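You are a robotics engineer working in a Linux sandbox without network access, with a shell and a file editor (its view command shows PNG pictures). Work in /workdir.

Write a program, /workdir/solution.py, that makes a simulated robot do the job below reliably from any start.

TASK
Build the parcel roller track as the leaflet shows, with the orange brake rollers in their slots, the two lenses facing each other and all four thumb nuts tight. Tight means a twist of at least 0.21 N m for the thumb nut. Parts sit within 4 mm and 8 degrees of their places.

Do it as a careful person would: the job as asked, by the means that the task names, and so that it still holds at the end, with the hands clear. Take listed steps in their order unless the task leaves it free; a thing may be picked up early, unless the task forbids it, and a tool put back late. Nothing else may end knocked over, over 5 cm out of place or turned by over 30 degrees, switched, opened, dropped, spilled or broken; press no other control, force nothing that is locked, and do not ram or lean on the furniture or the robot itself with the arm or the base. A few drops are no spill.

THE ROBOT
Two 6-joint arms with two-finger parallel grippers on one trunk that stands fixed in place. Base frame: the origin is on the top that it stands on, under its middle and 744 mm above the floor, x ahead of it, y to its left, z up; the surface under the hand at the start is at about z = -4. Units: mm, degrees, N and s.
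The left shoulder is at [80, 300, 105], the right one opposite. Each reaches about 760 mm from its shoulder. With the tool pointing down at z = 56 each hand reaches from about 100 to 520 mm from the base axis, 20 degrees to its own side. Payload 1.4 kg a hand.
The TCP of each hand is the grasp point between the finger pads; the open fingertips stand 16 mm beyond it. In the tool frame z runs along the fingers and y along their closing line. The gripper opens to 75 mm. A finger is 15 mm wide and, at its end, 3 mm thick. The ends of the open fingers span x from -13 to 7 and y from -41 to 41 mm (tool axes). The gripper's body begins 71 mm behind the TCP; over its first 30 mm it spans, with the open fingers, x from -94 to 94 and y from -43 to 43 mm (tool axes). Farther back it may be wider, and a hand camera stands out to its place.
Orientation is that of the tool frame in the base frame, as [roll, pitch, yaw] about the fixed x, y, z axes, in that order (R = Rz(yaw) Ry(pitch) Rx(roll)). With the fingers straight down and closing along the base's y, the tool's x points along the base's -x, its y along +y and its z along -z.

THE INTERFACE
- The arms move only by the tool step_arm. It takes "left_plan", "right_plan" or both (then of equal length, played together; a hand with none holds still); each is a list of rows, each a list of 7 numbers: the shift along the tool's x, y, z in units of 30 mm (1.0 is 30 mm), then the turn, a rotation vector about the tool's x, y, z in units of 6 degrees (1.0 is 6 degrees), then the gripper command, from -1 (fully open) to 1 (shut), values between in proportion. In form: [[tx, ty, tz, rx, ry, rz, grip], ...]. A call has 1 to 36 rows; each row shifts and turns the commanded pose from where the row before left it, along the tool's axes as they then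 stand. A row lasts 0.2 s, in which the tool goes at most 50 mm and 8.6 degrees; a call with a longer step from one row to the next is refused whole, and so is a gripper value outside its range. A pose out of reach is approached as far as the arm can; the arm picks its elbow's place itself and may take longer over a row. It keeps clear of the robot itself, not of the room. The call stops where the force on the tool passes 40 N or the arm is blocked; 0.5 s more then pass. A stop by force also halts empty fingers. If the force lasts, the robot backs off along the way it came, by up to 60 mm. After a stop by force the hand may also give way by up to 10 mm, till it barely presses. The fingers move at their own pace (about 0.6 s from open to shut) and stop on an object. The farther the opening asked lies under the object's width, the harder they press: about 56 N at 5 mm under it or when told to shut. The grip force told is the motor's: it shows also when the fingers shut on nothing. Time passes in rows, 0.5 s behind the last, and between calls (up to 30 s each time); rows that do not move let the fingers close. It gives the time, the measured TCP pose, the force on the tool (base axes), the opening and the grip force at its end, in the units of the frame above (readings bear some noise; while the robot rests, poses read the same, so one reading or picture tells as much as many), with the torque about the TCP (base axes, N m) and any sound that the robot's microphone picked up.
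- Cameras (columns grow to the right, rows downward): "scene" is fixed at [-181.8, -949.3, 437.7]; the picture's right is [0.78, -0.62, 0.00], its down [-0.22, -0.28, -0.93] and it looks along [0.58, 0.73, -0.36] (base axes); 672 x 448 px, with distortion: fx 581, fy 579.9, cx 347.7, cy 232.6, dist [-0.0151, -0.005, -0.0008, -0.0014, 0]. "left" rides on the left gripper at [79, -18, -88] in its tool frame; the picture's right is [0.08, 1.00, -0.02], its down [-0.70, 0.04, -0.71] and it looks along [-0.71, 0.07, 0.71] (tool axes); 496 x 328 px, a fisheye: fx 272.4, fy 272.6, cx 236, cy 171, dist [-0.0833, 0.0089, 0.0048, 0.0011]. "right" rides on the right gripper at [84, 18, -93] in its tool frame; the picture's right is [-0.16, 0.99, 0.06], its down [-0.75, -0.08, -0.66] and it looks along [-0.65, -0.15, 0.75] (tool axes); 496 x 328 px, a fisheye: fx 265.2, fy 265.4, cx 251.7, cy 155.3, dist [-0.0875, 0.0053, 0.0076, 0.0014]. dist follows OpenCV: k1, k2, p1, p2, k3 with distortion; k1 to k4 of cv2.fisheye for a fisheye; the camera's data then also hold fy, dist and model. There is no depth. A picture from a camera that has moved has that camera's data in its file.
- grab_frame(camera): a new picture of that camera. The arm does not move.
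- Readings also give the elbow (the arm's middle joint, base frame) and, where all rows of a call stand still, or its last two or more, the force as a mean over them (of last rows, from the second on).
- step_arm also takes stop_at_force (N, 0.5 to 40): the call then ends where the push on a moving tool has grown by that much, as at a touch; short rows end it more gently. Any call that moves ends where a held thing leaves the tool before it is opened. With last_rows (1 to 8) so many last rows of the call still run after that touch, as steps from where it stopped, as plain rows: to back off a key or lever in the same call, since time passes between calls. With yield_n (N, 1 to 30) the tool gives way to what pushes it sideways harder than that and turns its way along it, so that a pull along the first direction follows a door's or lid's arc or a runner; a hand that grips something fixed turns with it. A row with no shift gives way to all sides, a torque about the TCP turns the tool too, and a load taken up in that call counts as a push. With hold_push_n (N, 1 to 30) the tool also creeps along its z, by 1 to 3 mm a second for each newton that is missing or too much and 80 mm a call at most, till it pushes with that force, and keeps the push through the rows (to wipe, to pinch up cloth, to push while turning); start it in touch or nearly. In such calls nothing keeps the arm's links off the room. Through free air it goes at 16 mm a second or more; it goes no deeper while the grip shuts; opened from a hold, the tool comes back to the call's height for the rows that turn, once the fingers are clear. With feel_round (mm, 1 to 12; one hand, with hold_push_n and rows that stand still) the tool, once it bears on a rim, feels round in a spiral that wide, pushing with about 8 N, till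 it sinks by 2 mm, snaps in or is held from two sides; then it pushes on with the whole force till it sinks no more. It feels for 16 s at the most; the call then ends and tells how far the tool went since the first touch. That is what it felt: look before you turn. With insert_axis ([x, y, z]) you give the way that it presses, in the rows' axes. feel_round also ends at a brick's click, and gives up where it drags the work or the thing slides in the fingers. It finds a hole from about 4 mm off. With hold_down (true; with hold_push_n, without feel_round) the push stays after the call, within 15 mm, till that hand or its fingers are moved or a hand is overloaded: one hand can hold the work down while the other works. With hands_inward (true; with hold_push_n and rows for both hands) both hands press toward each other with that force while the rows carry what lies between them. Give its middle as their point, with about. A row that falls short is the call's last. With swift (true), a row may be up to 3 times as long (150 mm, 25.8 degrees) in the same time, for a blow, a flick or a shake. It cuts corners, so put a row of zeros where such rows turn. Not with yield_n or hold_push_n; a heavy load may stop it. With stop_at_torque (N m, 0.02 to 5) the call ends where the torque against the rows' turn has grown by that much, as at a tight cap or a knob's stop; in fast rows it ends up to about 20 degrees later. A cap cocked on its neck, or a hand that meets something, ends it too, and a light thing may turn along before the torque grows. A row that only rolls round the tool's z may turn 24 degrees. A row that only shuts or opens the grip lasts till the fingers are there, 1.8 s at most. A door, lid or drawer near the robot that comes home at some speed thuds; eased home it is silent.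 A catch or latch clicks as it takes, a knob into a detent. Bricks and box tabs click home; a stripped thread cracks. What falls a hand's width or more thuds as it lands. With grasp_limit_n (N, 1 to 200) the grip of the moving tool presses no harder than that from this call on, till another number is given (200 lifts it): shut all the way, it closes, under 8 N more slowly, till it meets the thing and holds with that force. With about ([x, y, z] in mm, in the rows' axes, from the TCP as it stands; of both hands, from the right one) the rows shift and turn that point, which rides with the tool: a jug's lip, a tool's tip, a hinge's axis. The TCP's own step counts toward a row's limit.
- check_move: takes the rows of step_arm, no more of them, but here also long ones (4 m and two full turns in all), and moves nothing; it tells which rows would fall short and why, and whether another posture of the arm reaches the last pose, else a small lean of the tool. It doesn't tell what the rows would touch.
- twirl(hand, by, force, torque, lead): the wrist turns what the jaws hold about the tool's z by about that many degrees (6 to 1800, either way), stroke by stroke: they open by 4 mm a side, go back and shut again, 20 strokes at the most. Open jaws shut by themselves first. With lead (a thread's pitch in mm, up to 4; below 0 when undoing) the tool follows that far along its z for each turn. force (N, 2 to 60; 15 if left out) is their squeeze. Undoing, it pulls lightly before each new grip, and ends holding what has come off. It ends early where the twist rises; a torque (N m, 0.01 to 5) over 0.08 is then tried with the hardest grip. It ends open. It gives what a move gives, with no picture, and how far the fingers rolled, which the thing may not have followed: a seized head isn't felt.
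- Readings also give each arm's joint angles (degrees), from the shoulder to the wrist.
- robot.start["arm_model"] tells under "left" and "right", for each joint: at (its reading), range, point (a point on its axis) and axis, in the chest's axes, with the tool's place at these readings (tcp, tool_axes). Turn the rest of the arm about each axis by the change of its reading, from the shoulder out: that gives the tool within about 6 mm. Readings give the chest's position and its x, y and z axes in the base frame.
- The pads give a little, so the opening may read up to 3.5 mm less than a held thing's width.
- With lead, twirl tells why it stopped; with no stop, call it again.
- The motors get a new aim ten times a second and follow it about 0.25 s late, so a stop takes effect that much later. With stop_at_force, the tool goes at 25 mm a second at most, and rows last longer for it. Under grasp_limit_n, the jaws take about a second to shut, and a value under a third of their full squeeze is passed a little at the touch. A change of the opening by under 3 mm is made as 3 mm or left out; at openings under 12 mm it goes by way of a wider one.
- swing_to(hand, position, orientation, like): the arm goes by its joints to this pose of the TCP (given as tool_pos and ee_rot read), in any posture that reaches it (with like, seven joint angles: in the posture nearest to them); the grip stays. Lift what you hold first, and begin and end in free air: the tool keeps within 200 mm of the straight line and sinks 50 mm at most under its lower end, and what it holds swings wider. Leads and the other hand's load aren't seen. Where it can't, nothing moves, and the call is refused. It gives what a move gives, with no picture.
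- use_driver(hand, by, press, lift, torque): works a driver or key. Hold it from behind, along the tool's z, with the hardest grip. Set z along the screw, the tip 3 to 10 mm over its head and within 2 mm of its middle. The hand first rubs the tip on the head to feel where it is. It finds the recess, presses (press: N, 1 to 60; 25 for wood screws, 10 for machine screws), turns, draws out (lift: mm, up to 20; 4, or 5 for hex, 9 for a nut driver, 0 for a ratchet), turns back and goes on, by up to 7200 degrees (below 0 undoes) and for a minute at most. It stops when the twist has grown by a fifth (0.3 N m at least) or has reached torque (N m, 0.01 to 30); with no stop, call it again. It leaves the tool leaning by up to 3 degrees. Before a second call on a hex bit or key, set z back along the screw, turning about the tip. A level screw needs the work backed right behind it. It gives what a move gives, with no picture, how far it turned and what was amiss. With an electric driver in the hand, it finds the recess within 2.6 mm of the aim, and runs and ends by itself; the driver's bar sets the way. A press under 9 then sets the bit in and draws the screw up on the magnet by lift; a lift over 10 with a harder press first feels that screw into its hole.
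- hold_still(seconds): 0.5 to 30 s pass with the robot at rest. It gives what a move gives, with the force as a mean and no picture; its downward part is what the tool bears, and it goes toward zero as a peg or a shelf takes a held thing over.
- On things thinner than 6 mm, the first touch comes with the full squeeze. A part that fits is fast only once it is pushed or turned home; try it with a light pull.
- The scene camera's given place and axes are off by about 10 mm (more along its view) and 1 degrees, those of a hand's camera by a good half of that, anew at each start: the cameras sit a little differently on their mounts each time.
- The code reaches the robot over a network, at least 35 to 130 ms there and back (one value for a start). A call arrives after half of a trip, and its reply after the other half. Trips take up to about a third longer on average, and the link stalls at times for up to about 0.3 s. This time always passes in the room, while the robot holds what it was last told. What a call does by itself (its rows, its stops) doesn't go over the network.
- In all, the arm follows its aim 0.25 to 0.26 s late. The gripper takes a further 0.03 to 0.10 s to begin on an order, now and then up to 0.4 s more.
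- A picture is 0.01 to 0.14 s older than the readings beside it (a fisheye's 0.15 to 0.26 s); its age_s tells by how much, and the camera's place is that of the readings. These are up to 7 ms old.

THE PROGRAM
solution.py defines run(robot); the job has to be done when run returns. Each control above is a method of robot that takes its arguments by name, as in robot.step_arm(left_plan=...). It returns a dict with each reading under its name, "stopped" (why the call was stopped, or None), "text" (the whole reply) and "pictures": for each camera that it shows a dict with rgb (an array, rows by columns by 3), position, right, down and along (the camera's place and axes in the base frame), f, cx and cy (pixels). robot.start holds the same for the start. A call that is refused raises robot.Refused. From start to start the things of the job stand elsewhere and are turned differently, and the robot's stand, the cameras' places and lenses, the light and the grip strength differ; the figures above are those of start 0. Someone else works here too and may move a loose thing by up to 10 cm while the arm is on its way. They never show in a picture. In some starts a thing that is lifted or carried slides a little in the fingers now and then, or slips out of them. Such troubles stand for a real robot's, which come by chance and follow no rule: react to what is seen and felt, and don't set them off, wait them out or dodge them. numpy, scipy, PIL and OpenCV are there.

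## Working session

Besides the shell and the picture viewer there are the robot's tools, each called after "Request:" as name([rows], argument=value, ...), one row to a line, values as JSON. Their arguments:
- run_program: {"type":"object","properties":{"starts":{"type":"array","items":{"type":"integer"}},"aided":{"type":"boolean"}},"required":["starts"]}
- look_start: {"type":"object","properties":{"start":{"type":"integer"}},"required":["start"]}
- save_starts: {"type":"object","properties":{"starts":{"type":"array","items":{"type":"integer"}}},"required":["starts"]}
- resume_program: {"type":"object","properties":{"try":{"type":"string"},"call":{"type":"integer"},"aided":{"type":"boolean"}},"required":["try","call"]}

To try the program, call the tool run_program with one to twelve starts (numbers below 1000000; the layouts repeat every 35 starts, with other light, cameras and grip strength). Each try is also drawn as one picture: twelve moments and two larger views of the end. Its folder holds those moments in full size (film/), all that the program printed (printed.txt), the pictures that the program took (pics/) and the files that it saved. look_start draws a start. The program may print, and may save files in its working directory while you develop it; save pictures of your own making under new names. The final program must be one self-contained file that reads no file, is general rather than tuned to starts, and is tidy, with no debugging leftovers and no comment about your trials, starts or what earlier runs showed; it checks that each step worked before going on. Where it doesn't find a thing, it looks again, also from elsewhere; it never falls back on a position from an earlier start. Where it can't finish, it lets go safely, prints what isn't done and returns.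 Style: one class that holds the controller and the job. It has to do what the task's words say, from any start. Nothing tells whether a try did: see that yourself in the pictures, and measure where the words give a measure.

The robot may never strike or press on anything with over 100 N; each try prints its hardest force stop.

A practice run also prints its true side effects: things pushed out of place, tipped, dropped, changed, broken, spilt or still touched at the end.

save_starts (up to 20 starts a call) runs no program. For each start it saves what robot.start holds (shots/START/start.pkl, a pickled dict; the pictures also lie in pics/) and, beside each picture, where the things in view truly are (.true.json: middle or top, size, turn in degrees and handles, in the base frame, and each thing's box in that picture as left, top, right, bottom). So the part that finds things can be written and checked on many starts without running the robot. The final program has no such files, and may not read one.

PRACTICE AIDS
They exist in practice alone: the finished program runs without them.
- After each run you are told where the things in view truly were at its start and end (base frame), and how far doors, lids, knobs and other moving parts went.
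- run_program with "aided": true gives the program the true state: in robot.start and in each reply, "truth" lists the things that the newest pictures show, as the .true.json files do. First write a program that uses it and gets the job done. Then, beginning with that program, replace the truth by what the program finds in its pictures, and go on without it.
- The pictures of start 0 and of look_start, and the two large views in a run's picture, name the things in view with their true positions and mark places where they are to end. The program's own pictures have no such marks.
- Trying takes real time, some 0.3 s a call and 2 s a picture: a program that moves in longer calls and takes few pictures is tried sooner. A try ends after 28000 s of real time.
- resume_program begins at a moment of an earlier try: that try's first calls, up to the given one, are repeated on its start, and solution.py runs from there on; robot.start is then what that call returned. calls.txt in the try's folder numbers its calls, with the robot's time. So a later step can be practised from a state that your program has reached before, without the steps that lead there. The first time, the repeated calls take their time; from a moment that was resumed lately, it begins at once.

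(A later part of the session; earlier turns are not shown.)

Request:
run_program(starts=[16,1,2,3,5,7])

```text
start 16: the program ran to its end; ended at 409 s after 209 calls; force stops 0; side effects: none; picture: runs/023_start16/film.png
truly, at the start (base frame, mm): track base middle [254.0, 31.0, 41.0], turned -86.0 degrees; slotted rail middle [378.0, 302.0, 16.0], turned -83.0 degrees; guide bar middle [421.0, 265.0, 9.0], turned -84.0 degrees; slotted rail middle [404.0, -140.0, 16.0], turned 92.0 degrees; guide bar middle [466.0, -163.0, 9.0], turned -84.0 degrees; roller middle [223.0, 498.0, 19.0], turned -94.0 degrees; roller middle [293.0, -399.0, 19.0], turned -84.0 degrees; roller middle [215.0, 377.0, 19.0], turned -94.0 degrees; roller middle [274.0, -218.0, 19.0], turned -84.0 degrees; brake roller middle [211.0, 316.0, 19.0], turned -94.0 degrees; roller middle [287.0, -339.0, 19.0], turned -84.0 degrees; brake roller middle [219.0, 438.0, 19.0], turned -94.0 degrees; roller middle [280.0, -278.0, 19.0], turned -84.0 degrees; end stop middle [262.0, -480.0, 44.0], turned 118.0 degrees; light sensor middle [471.0, 514.0, 25.0], turned 126.0 degrees; reflector middle [-19.0, 276.0, 25.0], turned 19.0 degrees
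truly, at the end (base frame, mm): track base middle [254.0, 31.0, 41.0], turned -86.0 degrees; slotted rail middle [325.0, 35.0, 30.0], turned 94.0 degrees; guide bar middle [421.0, 265.0, 9.0], turned -84.0 degrees; slotted rail middle [182.0, 25.0, 30.0], turned 94.0 degrees; guide bar middle [466.0, -163.0, 9.0], turned -84.0 degrees; roller middle [223.0, 498.0, 19.0], turned -94.0 degrees; roller middle [293.0, -399.0, 19.0], turned -84.0 degrees; roller middle [215.0, 377.0, 19.0], turned -94.0 degrees; roller middle [274.0, -218.0, 19.0], turned -84.0 degrees; brake roller middle [211.0, 316.0, 19.0], turned -94.0 degrees; roller middle [287.0, -339.0, 19.0], turned -84.0 degrees; brake roller middle [219.0, 438.0, 19.0], turned -94.0 degrees; roller middle [280.0, -278.0, 19.0], turned -84.0 degrees; end stop middle [262.0, -480.0, 44.0], turned 118.0 degrees; reflector middle [-19.0, 276.0, 25.0], turned 19.0 degrees; thumb nut middle [452.0, 373.0, 7.0], turned -164.0 degrees
Not done: roller, roller, roller, roller, roller, roller, brake, brake, bar, bar, nut, nut, nut, nut, reflector, sensor, stop

start 1: the program ran to its end; ended at 358 s after 185 calls; force stops 0; side effects: none; picture: runs/023_start1/film.png
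truly, at the start (base frame, mm): track base middle [210.0, -23.0, 34.0], turned -88.0 degrees; slotted rail middle [370.0, 209.0, 10.0], turned -87.0 degrees; guide bar middle [429.0, 173.0, 3.0], turned -92.0 degrees; slotted rail middle [399.0, -225.0, 10.0], turned -91.0 degrees; guide bar middle [450.0, -219.0, 3.0], turned -90.0 degrees; roller middle [249.0, 406.0, 13.0], turned -88.0 degrees; roller middle [278.0, -451.0, 13.0], turned -84.0 degrees; roller middle [253.0, 287.0, 13.0], turned -88.0 degrees; roller middle [261.0, -274.0, 13.0], turned -84.0 degrees; brake roller middle [255.0, 228.0, 13.0], turned -88.0 degrees; roller middle [272.0, -392.0, 13.0], turned -84.0 degrees; brake roller middle [251.0, 347.0, 13.0], turned -88.0 degrees; roller middle [267.0, -333.0, 13.0], turned -84.0 degrees; end stop middle [249.0, -553.0, 37.0], turned 127.0 degrees; light sensor middle [497.0, 343.0, 18.0], turned 5.0 degrees; reflector middle [604.0, 371.0, 18.0], turned -157.0 degrees
truly, at the end (base frame, mm): track base middle [210.0, -23.0, 34.0], turned -88.0 degrees; slotted rail middle [139.0, -25.0, 23.0], turned -88.0 degrees; guide bar middle [429.0, 173.0, 3.0], turned -92.0 degrees; slotted rail middle [280.0, -21.0, 23.0], turned -88.0 degrees; guide bar middle [450.0, -219.0, 3.0], turned -90.0 degrees; roller middle [249.0, 406.0, 13.0], turned -88.0 degrees; roller middle [278.0, -451.0, 13.0], turned -84.0 degrees; roller middle [253.0, 287.0, 13.0], turned -88.0 degrees; roller middle [261.0, -274.0, 13.0], turned -84.0 degrees; brake roller middle [255.0, 228.0, 13.0], turned -88.0 degrees; roller middle [272.0, -392.0, 13.0], turned -84.0 degrees; brake roller middle [251.0, 347.0, 13.0], turned -88.0 degrees; roller middle [267.0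, -333.0, 13.0], turned -84.0 degrees; end stop middle [249.0, -553.0, 37.0], turned 127.0 degrees; light sensor middle [497.0, 343.0, 18.0], turned 5.0 degrees; reflector middle [604.0, 371.0, 18.0], turned -157.0 degrees
Not done: roller, roller, roller, roller, roller, roller, brake, brake, bar, bar, nut, nut, nut, nut, reflector, sensor, stop

start 2: the program ran to its end; ended at 372 s after 194 calls; force stops 0; side effects: none; picture: runs/023_start2/film.png
truly, at the start (base frame, mm): track base middle [237.0, -38.0, 39.0], turned -100.0 degrees; slotted rail middle [491.0, 86.0, 15.0], turned -114.0 degrees; guide bar middle [558.0, 110.0, 8.0], turned -107.0 degrees; slotted rail middle [369.0, -305.0, 15.0], turned -102.0 degrees; guide bar middle [448.0, -308.0, 8.0], turned -94.0 degrees; roller middle [408.0, 396.0, 18.0], turned -99.0 degrees; roller middle [218.0, -472.0, 18.0], turned -102.0 degrees; roller middle [389.0, 278.0, 18.0], turned -99.0 degrees; roller middle [254.0, -296.0, 18.0], turned -102.0 degrees; brake roller middle [379.0, 219.0, 18.0], turned -99.0 degrees; roller middle [230.0, -413.0, 18.0], turned -102.0 degrees; brake roller middle [399.0, 337.0, 18.0], turned -99.0 degrees; roller middle [242.0, -355.0, 18.0], turned -102.0 degrees; end stop middle [99.0, -486.0, 42.0], turned 54.0 degrees; light sensor middle [486.0, 433.0, 23.0], turned 4.0 degrees; reflector middle [631.0, 180.0, 23.0], turned -23.0 degrees
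truly, at the end (base frame, mm): track base middle [237.0, -38.0, 39.0], turned -100.0 degrees; slotted rail middle [167.0, -25.0, 29.0], turned 80.0 degrees; guide bar middle [558.0, 110.0, 8.0], turned -107.0 degrees; slotted rail middle [306.0, -50.0, 29.0], turned -100.0 degrees; guide bar middle [448.0, -308.0, 8.0], turned -94.0 degrees; roller middle [408.0, 396.0, 18.0], turned -99.0 degrees; roller middle [218.0, -472.0, 18.0], turned -102.0 degrees; roller middle [389.0, 278.0, 18.0], turned -99.0 degrees; roller middle [254.0, -296.0, 18.0], turned -102.0 degrees; brake roller middle [379.0, 219.0, 18.0], turned -99.0 degrees; roller middle [230.0, -413.0, 18.0], turned -102.0 degrees; brake roller middle [399.0, 337.0, 18.0], turned -99.0 degrees; roller middle [242.0, -355.0, 18.0], turned -102.0 degrees; end stop middle [99.0, -486.0, 42.0], turned 54.0 degrees; light sensor middle [486.0, 433.0, 23.0], turned 4.0 degrees; reflector middle [631.0, 180.0, 23.0], turned -23.0 degrees
Not done: roller, roller, roller, roller, roller, roller, brake, brake, bar, bar, nut, nut, nut, nut, reflector, sensor, stop

start 3: the program ran to its end; ended at 399 s after 208 calls; force stops 0; side effects: none; picture: runs/023_start3/film.png
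truly, at the start (base frame, mm): track base middle [333.0, 21.0, 36.0], turned -87.0 degrees; slotted rail middle [444.0, 193.0, 14.0], turned -79.0 degrees; guide bar middle [526.0, 238.0, 7.0], turned -94.0 degrees; slotted rail middle [484.0, -162.0, 14.0], turned -92.0 degrees; guide bar middle [533.0, -177.0, 7.0], turned -87.0 degrees; roller middle [256.0, 423.0, 16.0], turned -77.0 degrees; roller middle [357.0, -398.0, 16.0], turned -89.0 degrees; roller middle [282.0, 315.0, 16.0], turned -77.0 degrees; roller middle [355.0, -231.0, 16.0], turned -89.0 degrees; brake roller middle [294.0, 261.0, 16.0], turned -77.0 degrees; roller middle [356.0, -342.0, 16.0], turned -89.0 degrees; brake roller middle [269.0, 369.0, 16.0], turned -77.0 degrees; roller middle [356.0, -286.0, 16.0], turned -89.0 degrees; end stop middle [361.0, -486.0, 39.0], turned 103.0 degrees; light sensor middle [374.0, 496.0, 21.0], turned -64.0 degrees; reflector middle [199.0, 507.0, 21.0], turned -31.0 degrees
truly, at the end (base frame, mm): track base middle [333.0, 21.0, 36.0], turned -87.0 degrees; slotted rail middle [399.0, 25.0, 26.0], turned -87.0 degrees; guide bar middle [526.0, 238.0, 7.0], turned -94.0 degrees; slotted rail middle [267.0, 19.0, 26.0], turned -87.0 degrees; guide bar middle [533.0, -177.0, 7.0], turned -87.0 degrees; roller middle [256.0, 423.0, 16.0], turned -77.0 degrees; roller middle [357.0, -398.0, 16.0], turned -89.0 degrees; roller middle [282.0, 315.0, 16.0], turned -77.0 degrees; roller middle [355.0, -231.0, 16.0], turned -89.0 degrees; brake roller middle [294.0, 261.0, 16.0], turned -77.0 degrees; roller middle [356.0, -342.0, 16.0], turned -89.0 degrees; brake roller middle [269.0, 369.0, 16.0], turned -77.0 degrees; roller middle [356.0,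 -286.0, 16.0], turned -89.0 degrees; end stop middle [361.0, -486.0, 39.0], turned 103.0 degrees; light sensor middle [374.0, 496.0, 21.0], turned -64.0 degrees; reflector middle [199.0, 507.0, 21.0], turned -31.0 degrees
Not done: roller, roller, roller, roller, roller, roller, brake, brake, bar, bar, nut, nut, nut, nut, reflector, sensor, stop

start 5: the program ran to its end; ended at 383 s after 204 calls; force stops 0; side effects: none; picture: runs/023_start5/film.png
truly, at the start (base frame, mm): track base middle [353.0, -126.0, 36.0], turned -80.0 degrees; slotted rail middle [460.0, 137.0, 13.0], turned -74.0 degrees; guide bar middle [512.0, 138.0, 6.0], turned -79.0 degrees; slotted rail middle [510.0, -268.0, 13.0], turned 99.0 degrees; guide bar middle [586.0, -269.0, 6.0], turned -77.0 degrees; roller middle [270.0, 295.0, 16.0], turned -111.0 degrees; roller middle [428.0, -532.0, 16.0], turned -83.0 degrees; roller middle [230.0, 190.0, 16.0], turned -111.0 degrees; roller middle [406.0, -364.0, 16.0], turned -83.0 degrees; brake roller middle [209.0, 137.0, 16.0], turned -111.0 degrees; roller middle [421.0, -476.0, 16.0], turned -83.0 degrees; brake roller middle [250.0, 242.0, 16.0], turned -111.0 degrees; roller middle [414.0, -420.0, 16.0], turned -83.0 degrees; end stop middle [439.0, -624.0, 39.0], turned 65.0 degrees; light sensor middle [178.0, 348.0, 21.0], turned 62.0 degrees; reflector middle [401.0, 433.0, 21.0], turned 138.0 degrees
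truly, at the end (base frame, mm): track base middle [353.0, -126.0, 36.0], turned -80.0 degrees; slotted rail middle [287.0, -136.0, 25.0], turned -80.0 degrees; guide bar middle [512.0, 138.0, 6.0], turned -79.0 degrees; slotted rail middle [418.0, -115.0, 25.0], turned 100.0 degrees; guide bar middle [586.0, -269.0, 6.0], turned -77.0 degrees; roller middle [270.0, 295.0, 16.0], turned -111.0 degrees; roller middle [428.0, -532.0, 16.0], turned -83.0 degrees; roller middle [230.0, 190.0, 16.0], turned -111.0 degrees; roller middle [406.0, -364.0, 16.0], turned -83.0 degrees; roller middle [421.0, -476.0, 16.0], turned -83.0 degrees; brake roller middle [250.0, 242.0, 16.0], turned -111.0 degrees; roller middle [414.0, -420.0, 16.0], turned -83.0 degrees; end stop middle [439.0, -624.0, 39.0], turned 65.0 degrees; light sensor middle [178.0, 348.0, 21.0], turned 62.0 degrees; reflector middle [401.0, 433.0, 21.0], turned 138.0 degrees; thumb nut middle [521.0, 364.0, 4.0], turned -143.0 degrees
Not done: roller, roller, roller, roller, roller, roller, brake, brake, bar, bar, nut, nut, nut, nut, reflector, sensor, stop

start 7: the program ran to its end; ended at 408 s after 207 calls; force stops 0; side effects: none; picture: runs/023_start7/film.png
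truly, at the start (base frame, mm): track base middle [282.0, 73.0, 35.0], turned -82.0 degrees; slotted rail middle [449.0, 321.0, 11.0], turned -88.0 degrees; guide bar middle [527.0, 152.0, 4.0], turned -82.0 degrees; slotted rail middle [458.0, -160.0, 11.0], turned -91.0 degrees; guide bar middle [527.0, -155.0, 4.0], turned -82.0 degrees; roller middle [249.0, 507.0, 14.0], turned -71.0 degrees; roller middle [330.0, -350.0, 14.0], turned -89.0 degrees; roller middle [288.0, 397.0, 14.0], turned -71.0 degrees; roller middle [326.0, -177.0, 14.0], turned -89.0 degrees; brake roller middle [307.0, 342.0, 14.0], turned -71.0 degrees; roller middle [329.0, -294.0, 14.0], turned -89.0 degrees; brake roller middle [268.0, 452.0, 14.0], turned -71.0 degrees; roller middle [327.0, -235.0, 14.0], turned -89.0 degrees; end stop middle [233.0, -422.0, 38.0], turned 120.0 degrees; light sensor middle [183.0, 592.0, 19.0], turned -79.0 degrees; reflector middle [550.0, 408.0, 19.0], turned -60.0 degrees
truly, at the end (base frame, mm): track base middle [282.0, 73.0, 35.0], turned -82.0 degrees; slotted rail middle [350.0, 82.0, 25.0], turned -82.0 degrees; guide bar middle [527.0, 152.0, 4.0], turned -82.0 degrees; slotted rail middle [212.0, 64.0, 25.0], turned -82.0 degrees; guide bar middle [527.0, -155.0, 4.0], turned -82.0 degrees; roller middle [249.0, 507.0, 14.0], turned -71.0 degrees; roller middle [330.0, -350.0, 14.0], turned -89.0 degrees; roller middle [288.0, 397.0, 14.0], turned -71.0 degrees; roller middle [326.0, -177.0, 14.0], turned -89.0 degrees; brake roller middle [307.0, 342.0, 14.0], turned -71.0 degrees; roller middle [329.0, -294.0, 14.0], turned -89.0 degrees; brake roller middle [268.0, 452.0, 14.0], turned -71.0 degrees; roller middle [327.0,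 -235.0, 14.0], turned -89.0 degrees; end stop middle [233.0, -422.0, 38.0], turned 120.0 degrees; light sensor middle [183.0, 592.0, 19.0], turned -79.0 degrees; reflector middle [550.0, 408.0, 19.0], turned -60.0 degrees
Not done: roller, roller, roller, roller, roller, roller, brake, brake, bar, bar, nut, nut, nut, nut, reflector, sensor, stop
```

```bash
cd /workdir; wc -l src/* dev/* build.py; cat build.py; cat src/70_job.py
```

```text
   250 src/00_head.py
    29 src/05_init.py
   160 src/10_model.py
   301 src/20_vision.py
   197 src/30_motion.py
   326 src/40_survey.py
   122 src/50_plan.py
   307 src/60_handle.py
    68 src/70_job.py
    32 dev/aid.py
    61 dev/common.py
    22 dev/e1.py
    35 dev/e2.py
    10 dev/e3.py
    23 dev/e4.py
    11 dev/e5.py
     3 dev/full.py
     1 dev/lim.py
    11 dev/part.py
     5 build.py
  1974 total
import sys,glob,zlib,base64
s=''.join(open(f).read() for f in sorted(glob.glob('src/*.py')))
if sys.argv[1]=='final': s=''.join(l for l in s.splitlines(True) if not l.rstrip().endswith('# DEV'))
else: s+=''.join('\nimport io,zlib,base64\nCP=io.BytesIO(zlib.decompress(base64.b64decode(%r)))\n'%base64.b64encode(zlib.compress(open(n,'rb').read())) for n in sys.argv[1:] if n.endswith('.pkl'))+''.join(open(f'dev/{n}.py').read() for n in ['common']+sys.argv[1:] if not n.endswith('.pkl'))
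compile(s,'solution.py','exec');open('solution.py','w').write(s)

    # ---- The job

    def advance(self, step):
        """Does the next piece of work of one of the leaflet's steps."""
        seats = [seat for seat in step if not seat.done]
        kind = seats[0].kind
        seats = [seat for seat in seats if seat.kind == kind]
        for seat in seats:
            if seat.part:
                self.tighten(seat)
                return
        if len(self.loose(kind)) < len(seats):
            self.search_for(kind, len(seats) - len(self.loose(kind)))
        if not self.loose(kind):
            raise Trouble(f"no {kind} is seen")
        if kind in BLOCKS:
            self.face_lens(self.loose(kind)[0])
        move = self.next_move(seats)
        self.say("==", kind, move.hand, move.cost, move.grip[:3, 2], move.grip[:3, 3], self.where(move.part)[:2, 3], "to", move.seat.local[:2, 3], bool(move.seat.parent), "t", self.reply["t"])  # DEV
        self.pick(move)
        if move.seat.parent:
            self.place(move)
        else:
            self.set_down(move)

    def free_hands(self):
        """Sets down whatever the hands hold, opens them and lifts them clear."""
        for hand, arm in self.arm.items():
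            if part := arm.held:
                self.rise(hand, 45)
                for spot in islice(self.spots(part), 60):
                    moves = [Record(hand=hand, part=part, seat=spot, put=put, aside=np.eye(4)) for put in self.variants(part.kind)[0]]
                    costs = self.effort(hand, part, np.array([self.aim(move, 0) for move in moves]), 25, 8)
                    if costs.min() < 6:
                        self.set_down(moves[costs.argmin()])
                        self.lose(part, "was set down, to be taken afresh")
            elif self.tool(hand)[2, 3] < 110:
                self.set_grip(hand, arm.width + 7)
                self.rise(hand, 50)

    def build(self):
        """Works through the leaflet. After a mishap it frees the hands and takes the work up again, as long as that gets on."""
        mishaps, most = 0, 0
        while mishaps < 12:
            try:
                if self.steps:
                    self.free_hands()
                else:
                    self.survey()
                for step in self.steps:
                    while not all(seat.done for seat in step):
                        self.checkpoint(step[0].kind)  # DEV
                        self.advance(step)
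                return
            except (Trouble, self.robot.Refused) as trouble:
                self.say("TROUBLE", trouble)  # DEV
                print("Mishap:", trouble)
                done = sum(seat.done for seat in sum(self.steps, []))
                mishaps, most = 1 + mishaps * (done <= most), max(done, most)

    def finish(self):
        """Takes the hands away and tells what isn't done."""
        for action in (self.free_hands, lambda: self.rest("left"), lambda: self.rest("right")):
            with suppress(Trouble, self.robot.Refused):
                action()
        undone = [seat.kind for seat in sum(self.steps, []) if not seat.done] if self.steps else ["everything"]
        print("Not done: " + ", ".join(undone) if undone else "The track is built.")
```

```bash
cd /workdir; cat src/60_handle.py
```

```text
    # ---- Handling

    def set_grip(self, hand, width, wait=True):
        arm = self.arm[hand]
        arm.grip = float(np.clip(1 - 2 * width / FULL_OPENING, -1, 1))
        if wait:
            self.order("step_arm", **{hand + "_plan": [[0] * 6 + [arm.grip]] * 3})

    def shut(self, hand, force=200):
        self.arm[hand].grip = 1.0
        self.order("step_arm", **{hand + "_plan": [[0] * 6 + [1.0]] * 6}, grasp_limit_n=force)

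    def go(self, hand, posture):
        """Travels to a posture, with the other arm at rest."""
        self.rest(OTHER[hand])
        self.travel(hand, posture)

    def rest(self, hand):
        if np.abs(self.posture(hand) - REST[hand]).max() > 8:
            self.travel(hand, REST[hand])

    def above(self, hand, tool, most):
        """The posture as high over a tool pose as the arm reaches, up to a given height."""
        postures = self.posture_for(hand, self.eased(hand, np.array([pose([0, 0, lift]) @ tool for lift in np.arange(most, -1, -3)])))
        postures = postures[np.isfinite(postures[:, 0])]
        if not len(postures):
            raise Trouble(f"out of the {hand} arm's reach")
        return postures[0]

    def rise(self, hand, height):
        self.glide(hand, pose([0, 0, height]) @ self.tool(hand), step=6, free=False)

    def settle(self, hand, goal, point, weights, tolerance, tries, free=True):
        goal = self.eased(hand, goal)
        for _ in range(tries):
            if np.linalg.norm(weights * self.miss(hand, goal, point)) < tolerance:
                break
            self.steer(hand, goal, point, weights, free)

    def confirm(self, hand, part):
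        """Looks whether a part that no hand holds is about where it is thought to be."""
        self.look(hand, part)
        if part.parent is self.base:
            self.follow_base(hand)
        if part.share == 0:
            self.look(hand, part)
        if part.share == 0:
            self.lose(part)

    def pick(self, move):
        hand, part, fit = move.hand, move.part, FITS[move.part.kind]
        arm, width = self.arm[hand], fit.width * self.size

        def aim(lift=0.0):
            return pose([0, 0, lift]) @ self.where(part) @ move.take @ move.grip

        gap = np.nan_to_num(self.room(hand, part, aim()[None], width + 8)[0])
        self.set_grip(hand, width + np.clip(4 + gap, 7, 16), wait=False)
        self.go(hand, self.above(hand, aim(), 65))
        self.confirm(hand, part)
        for _ in range(3):
            self.glide(hand, aim(part.mesh.high[2] * self.size - move.grip[2, 3] + 22))
            self.confirm(hand, part)
            self.settle(hand, aim(self.tool(hand)[2, 3] - aim()[2, 3]), PADS, np.array([0.6, 0.6, 0.3, 0.1, 0.1, 0.3]), 1.0, tries=3)
            self.glide(hand, aim(), step=5, free=False)
            self.settle(hand, aim(), PADS, np.array([1, 1, 0.8, 0.3, 0.3, 0.6]), 1.3, tries=4)
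            self.say("at grip", part.share, self.miss(hand, aim(), PADS))  # DEV
            if np.linalg.norm(self.miss(hand, aim(), PADS)[:3]) < 3.5:
                break
        else:
            self.lose(part, "can't be reached by the fingers")
        self.shut(hand)
        self.say("width", arm.width, width)  # DEV
        if not -4.5 < arm.width - width < 4:
            self.lose(part, "isn't gripped squarely")
        self.take_over(move)
        self.rise(hand, 50)
        self.look(hand)
        self.say("held", part.share, self.mean[part.delta])  # DEV

    def take_over(self, move):
        """Lets a part ride on the hand that has shut on it, centred and squared by the pads."""
        part, meant = move.part, move.grip[:3, :3].T
        found = inverse(self.tool(move.hand)) @ self.where(part) @ self.variants(part.kind)[0]
        turns = rotvec(found[:, :3, :3] @ meant.T)
        off = turns[np.linalg.norm(turns, axis=1).argmin()]
        centre, turn = self.size * np.array([0, 0, FITS[part.kind].height]), rot([0, off[1], 0]) @ meant
        self.attach(part, move.hand, pose(apply(found[0], centre) * (1, 0, 1) - turn @ centre, turn), np.zeros(6))
        self.allow_slip(part, [1, 0.6, 1, 0.7 + 0.2 * abs(off[0]), 1.5, 0.5 + 0.2 * abs(off[2])])
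        self.arm[move.hand].held = part
        self.loosen(self.arm[move.hand].bias, [0.6, 0.2, 0.6, 0.5, 0.4, 0.1], keep=0.0)

    def hold(self, move):
        return inverse(self.tool(move.hand)) @ self.where(move.part)

    def aim(self, move, lift):
        """The tool's pose that has the held part so high over its seat."""
        over = pose([0, 0, lift]) @ self.seat_pose(move.seat) @ move.aside @ move.put
        return self.eased(move.hand, over @ inverse(self.hold(move)))

    def ends(self, part):
        return np.outer([-0.92, 0.92], [part.mesh.high[0] * self.size, 0, 0])

    def offsets(self, move):
        """How far both ends of a part are from where they belong."""
        ends = self.ends(move.part)
        return apply(self.where(move.part), ends) - apply(self.seat_pose(move.seat) @ move.put, ends)

    def pin(self, move):
        """Notes that both ends of the held part are guided by the studs."""
        (frame, slopes), (_, below) = self.frame(move.part), self.frame(self.base)
        rows = [adjoint(pose(-end))[:2] @ (slopes - below) for end in apply(frame, self.ends(move.part))]
        self.observe(np.vstack(rows), -self.offsets(move)[:, :2].ravel(), np.full(4, 0.5))

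    def watch(self, move):
        """Brings the free hand to where it sees the held part's nearer end and its seat from the side. Tells whether it could."""
        hand, sight = OTHER[move.hand], self.where(self.arm[move.hand].camera)[:3, 2]
        end = max(apply(self.where(move.part), self.ends(move.part)), key=lambda point: SIDE[hand] * point[1])
        across = np.degrees(np.arctan2(sight[1], sight[0])) + self.random.normal([90, -90], 15)
        return any(self.view([hand], end, distance, 35, across) for distance in (190, 270))

    def line_up(self, move, lift, tolerance, tries, free=True):
        """Steers the held part to a height over its seat, minding most what the seat leaves least room for."""
        lever = np.radians(move.part.mesh.high[0])
        weights = np.array([1, 1, 0.3, *[max(0.3 * lever, 0.4)] * 2, 0.05 if move.part.kind == "nut" else max(lever, 0.3)])
        self.settle(move.hand, self.aim(move, lift), self.hold(move)[:3, 3], weights, tolerance, tries, free)

    def sunk(self, move, lift, watchers):
        """Whether both ends of the held part have come down to about a height, at once or after another nudge."""
        for nudges in (0, 1):
            self.line_up(move, lift, 0, nudges, free=False)
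            for hand in watchers:
                self.look(hand)
            self.show(f"sunk{lift:.0f}", move)  # DEV
            if self.offsets(move)[:, 2].max() < lift + 4:
                return True
        return False

    def engage(self, move, attempt):
        """Lines the held part up over its seat and lowers it till the seat guides it. Tells whether it went in."""
        hand, part = move.hand, move.part
        entry, bottom = FITS[part.kind].entry * self.size, NUT.start * self.size * (part.kind == "nut")
        x, y, across = self.random.normal(0, min(0.3 * attempt, 1), 3)
        move.aside = pose([x, y, 0], rot([0, 0, across / 5]))
        self.glide(hand, self.aim(move, entry + 9), step=5, free=not attempt)
        self.look(hand)
        self.follow_base(hand)
        self.show("near", move)  # DEV
        if part.kind in BEAMS and not attempt or attempt % 3 == 2:
            move.watchers = [hand, OTHER[hand]][:1 + self.watch(move)]
            self.show(f"watch{len(move.watchers)}", move)  # DEV
        self.line_up(move, entry + 4, 1.2, 3)
        for watcher in move.watchers:
            self.look(watcher)
        self.line_up(move, entry + 4, 0.8, 6)
        self.show("set", move)  # DEV
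        self.line_up(move, entry - 3, 0, 1, free=False)
        self.show("in", move)  # DEV
        for depth in (7, 16)[:1 + (part.kind in BEAMS)]:
            self.glide(hand, self.aim(move, max(entry - depth, bottom)), step=3, free=False)
            if not self.sunk(move, max(entry - depth, bottom), move.watchers):
                return False
        return True

    def bottom_out(self, move):
        """Lowers the part that its seat guides and presses it home. Tells whether it went all the way down."""
        hand, bottom = move.hand, NUT.start * self.size * (move.part.kind == "nut")
        if move.part.kind in BEAMS:
            self.pin(move)
        move.aside = np.eye(4)
        for push in (4, 8, 14):
            self.glide(hand, self.aim(move, bottom - 2), step=5, free=False)
            self.follow(hand, [self.posture(hand)], rest=3, free=False, push=push)
            self.look(hand)
            self.show("down", move)  # DEV
            heights = self.offsets(move)[:, 2] - bottom
            if heights.mean() < 2.5 and heights.max() < 4.5:
                return True
        return False

    def let_go(self, move):
        hand, part, width = move.hand, move.part, FITS[move.part.kind].width * self.size
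        gap = np.nan_to_num(self.room(hand, part, self.tool(hand)[None], width)[0])
        self.arm[hand].held = None
        self.set_grip(hand, width + np.clip(gap + 1, 4, 12))
        height = NUT.start * (part.kind == "nut" and move.seat.parent is not None)
        self.attach(part, move.seat.parent, pose([0, 0, height]) @ move.seat.local, np.zeros(6))
        self.doubt(part, 1.5)
        self.rise(hand, 55)
        self.confirm(hand, part)

    def set_down(self, move):
        """Leaves the held part on the bench."""
        self.go(move.hand, self.above(move.hand, self.aim(move, 0), 45))
        self.look(move.hand)
        self.glide(move.hand, self.aim(move, 8), step=6)
        self.glide(move.hand, self.aim(move, -2), step=3, free=False)
        self.let_go(move)

    def place(self, move):
        """Puts the held part into its seat. What sits on the studs isn't lifted again, since it would jam."""
        hand, part, seat = move.hand, move.part, move.seat
        self.go(hand, self.above(hand, self.aim(move, FITS[part.kind].entry * self.size), 30))
        self.look(hand)
        self.follow_base(hand)
        self.show("hover", move)  # DEV
        for attempt in range(9):
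            placed = self.engage(move, attempt) and (self.bottom_out(move) or part.kind in BEAMS)
            self.doubt(self.base, 0.4)
            if placed:
                break
        else:
            raise Trouble(f"the {part.kind} doesn't go in")
        self.let_go(move)
        self.say("after", attempt, part.share, self.mean[part.delta], "base", self.mean[self.base.delta])  # DEV
        seat.part = part
        if part.kind != "nut":
            self.inspect(seat)
            seat.done = True

    def inspect(self, seat):
        """Makes sure that a part sits in its seat, looking from more sides while that is in doubt. If not, it counts as loose."""
        part, ends = seat.part, self.ends(seat.part)
        for bearing in (-50, 50, 0, 180, None):
            if np.abs(apply(self.where(part), ends) - apply(self.seat_pose(seat), ends)).max() < 3.3:
                return
            if bearing is not None:
                middle = self.where(part)[:3, 3]
                self.view(self.nearer(middle), middle, 200, 40, [bearing], part)
                self.say("inspect", part.share, self.mean[part.delta])  # DEV
        self.attach(part, None, pose([0, 0, -self.bench]) @ self.where(part), np.ones(6))
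        seat.part, seat.done = None, False
        raise Trouble(f"the {part.kind} doesn't sit right")

    # ---- Screwing

    def plan_strokes(self, seat):
        """The hand, the grip and the run of clockwise angles that turn a nut farthest in one go."""
        (grips, awkward), yaws, options = self.grips("nut"), np.arange(0, -360, -5), []
        tools = self.seat_pose(seat) @ np.array([pose(turn=rot([0, 0, yaw])) for yaw in yaws]) @ grips[:, None]
        for hand, number in product(HANDS, np.flatnonzero(awkward < 1)):
            blocked = np.flatnonzero(np.tile(self.effort(hand, seat.part, tools[number], 12, NUT.spare) > 7, 2))
            first, count = blocked[np.diff(blocked).argmax()] + 1, np.diff(blocked).max() - 1
            options.append((count - 6 * awkward[number], hand, grips[number], -5.0 * np.arange(first, first + count)))
        _, hand, grip, run = max(options, key=lambda option: option[0])
        if len(run) < 10:
            raise Trouble("no hand can turn the nut")
        return hand, grip, run

    def wrench(self, hand, postures):
        """Turns on in small steps with a hard grip while the twist rises. Tells whether the nut is tight."""
        self.shut(hand)
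        shift = self.arm[hand].joints - self.posture(hand)
        for step, posture in enumerate(postures[1:] - postures[0] + self.posture(hand)):
            self.send(hand, posture[None] + shift + 0.8 * FRICTION * np.clip((posture - self.posture(hand)) / 0.2, -1, 1))
            twist = abs(self.reply[hand + "_torque"][2])
            self.say("wrench", self.reply[hand + "_torque"], self.reply[hand + "_ft_force"], posture - self.posture(hand))  # DEV
            if twist > NUT.tight or step > 3 and twist < NUT.snug:
                break
        return twist > NUT.tight

    def tighten(self, seat):
        """Runs a nut down its stud in strokes, with a grip so light that it slips before the thread is harmed."""
        nut, (hand, grip, run) = seat.part, self.plan_strokes(seat)
        opening, turned, snug = FITS["nut"].width * self.size + NUT.spare, 0.0, False
        self.say("== strokes", hand, grip[:3, 2], run[[0, -1]])  # DEV

        def height():
            return self.where(nut)[2, 3] - self.seat_pose(seat)[2, 3]

        def tools(yaws):
            lift = np.clip(height(), 0, NUT.start * self.size)
            return self.seat_pose(seat) @ np.array([pose([0, 0, lift], rot([0, 0, yaw])) for yaw in yaws]) @ grip

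        def path(yaws):
            postures = self.posture_for(hand, self.eased(hand, tools(yaws)))
            return postures[np.isfinite(postures[:, 0])]

        self.set_grip(hand, opening, wait=False)
        self.go(hand, self.above(hand, tools(run)[0], 40))
        self.confirm(hand, nut)
        self.glide(hand, tools(run)[0], step=5)
        while not seat.done and turned < 2 * 360 * NUT.start / NUT.pitch:
            self.settle(hand, tools(run)[0], PADS, np.array([1, 1, 0.7, 0.2, 0.2, 0.05]), 1.2, tries=3)
            if snug or height() < 1.5:
                seat.done = self.wrench(hand, path(np.arange(run[0], run[-1], -2.5)[:30]))
            if not seat.done:
                self.shut(hand, NUT.squeeze)
                first = np.linalg.norm(tools(run)[:, :3, 0] - self.tool(hand)[:3, 0], axis=1).argmin()
                stroke = np.linspace(run[first], run[-1], int((run[first] - run[-1]) / 7.5) + 2)
                snug = not self.follow(hand, path(stroke[1:]), rest=0, free=False, push=2, stop_at_torque=NUT.snug)
                turned += run[0] - run[-1]
                self.say("stroke", snug, turned, self.miss(hand, tools(run)[-1], PADS), self.arm[hand].width)  # DEV
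            self.follow(hand, [self.posture(hand)], rest=0, free=False)
            self.set_grip(hand, opening)
            if not seat.done:
                last = np.linalg.norm(tools(run)[:, :3, 0] - self.tool(hand)[:3, 0], axis=1).argmin()
                self.follow(hand, path(np.linspace(run[last], run[0], int((run[0] - run[last]) / 7.5) + 2)), free=False)
                self.anchor(hand, self.arm[hand].aim)
            self.loosen(nut.delta, [0, 0, 0.7, 0, 0, 0])
            self.doubt(self.base, 0.2)
            self.confirm(hand, nut)
            self.say("  nut", nut.share, height(), self.mean[self.base.delta])  # DEV
        self.rise(hand, 45)
        if not seat.done:
            raise Trouble("a nut doesn't get tight")
```

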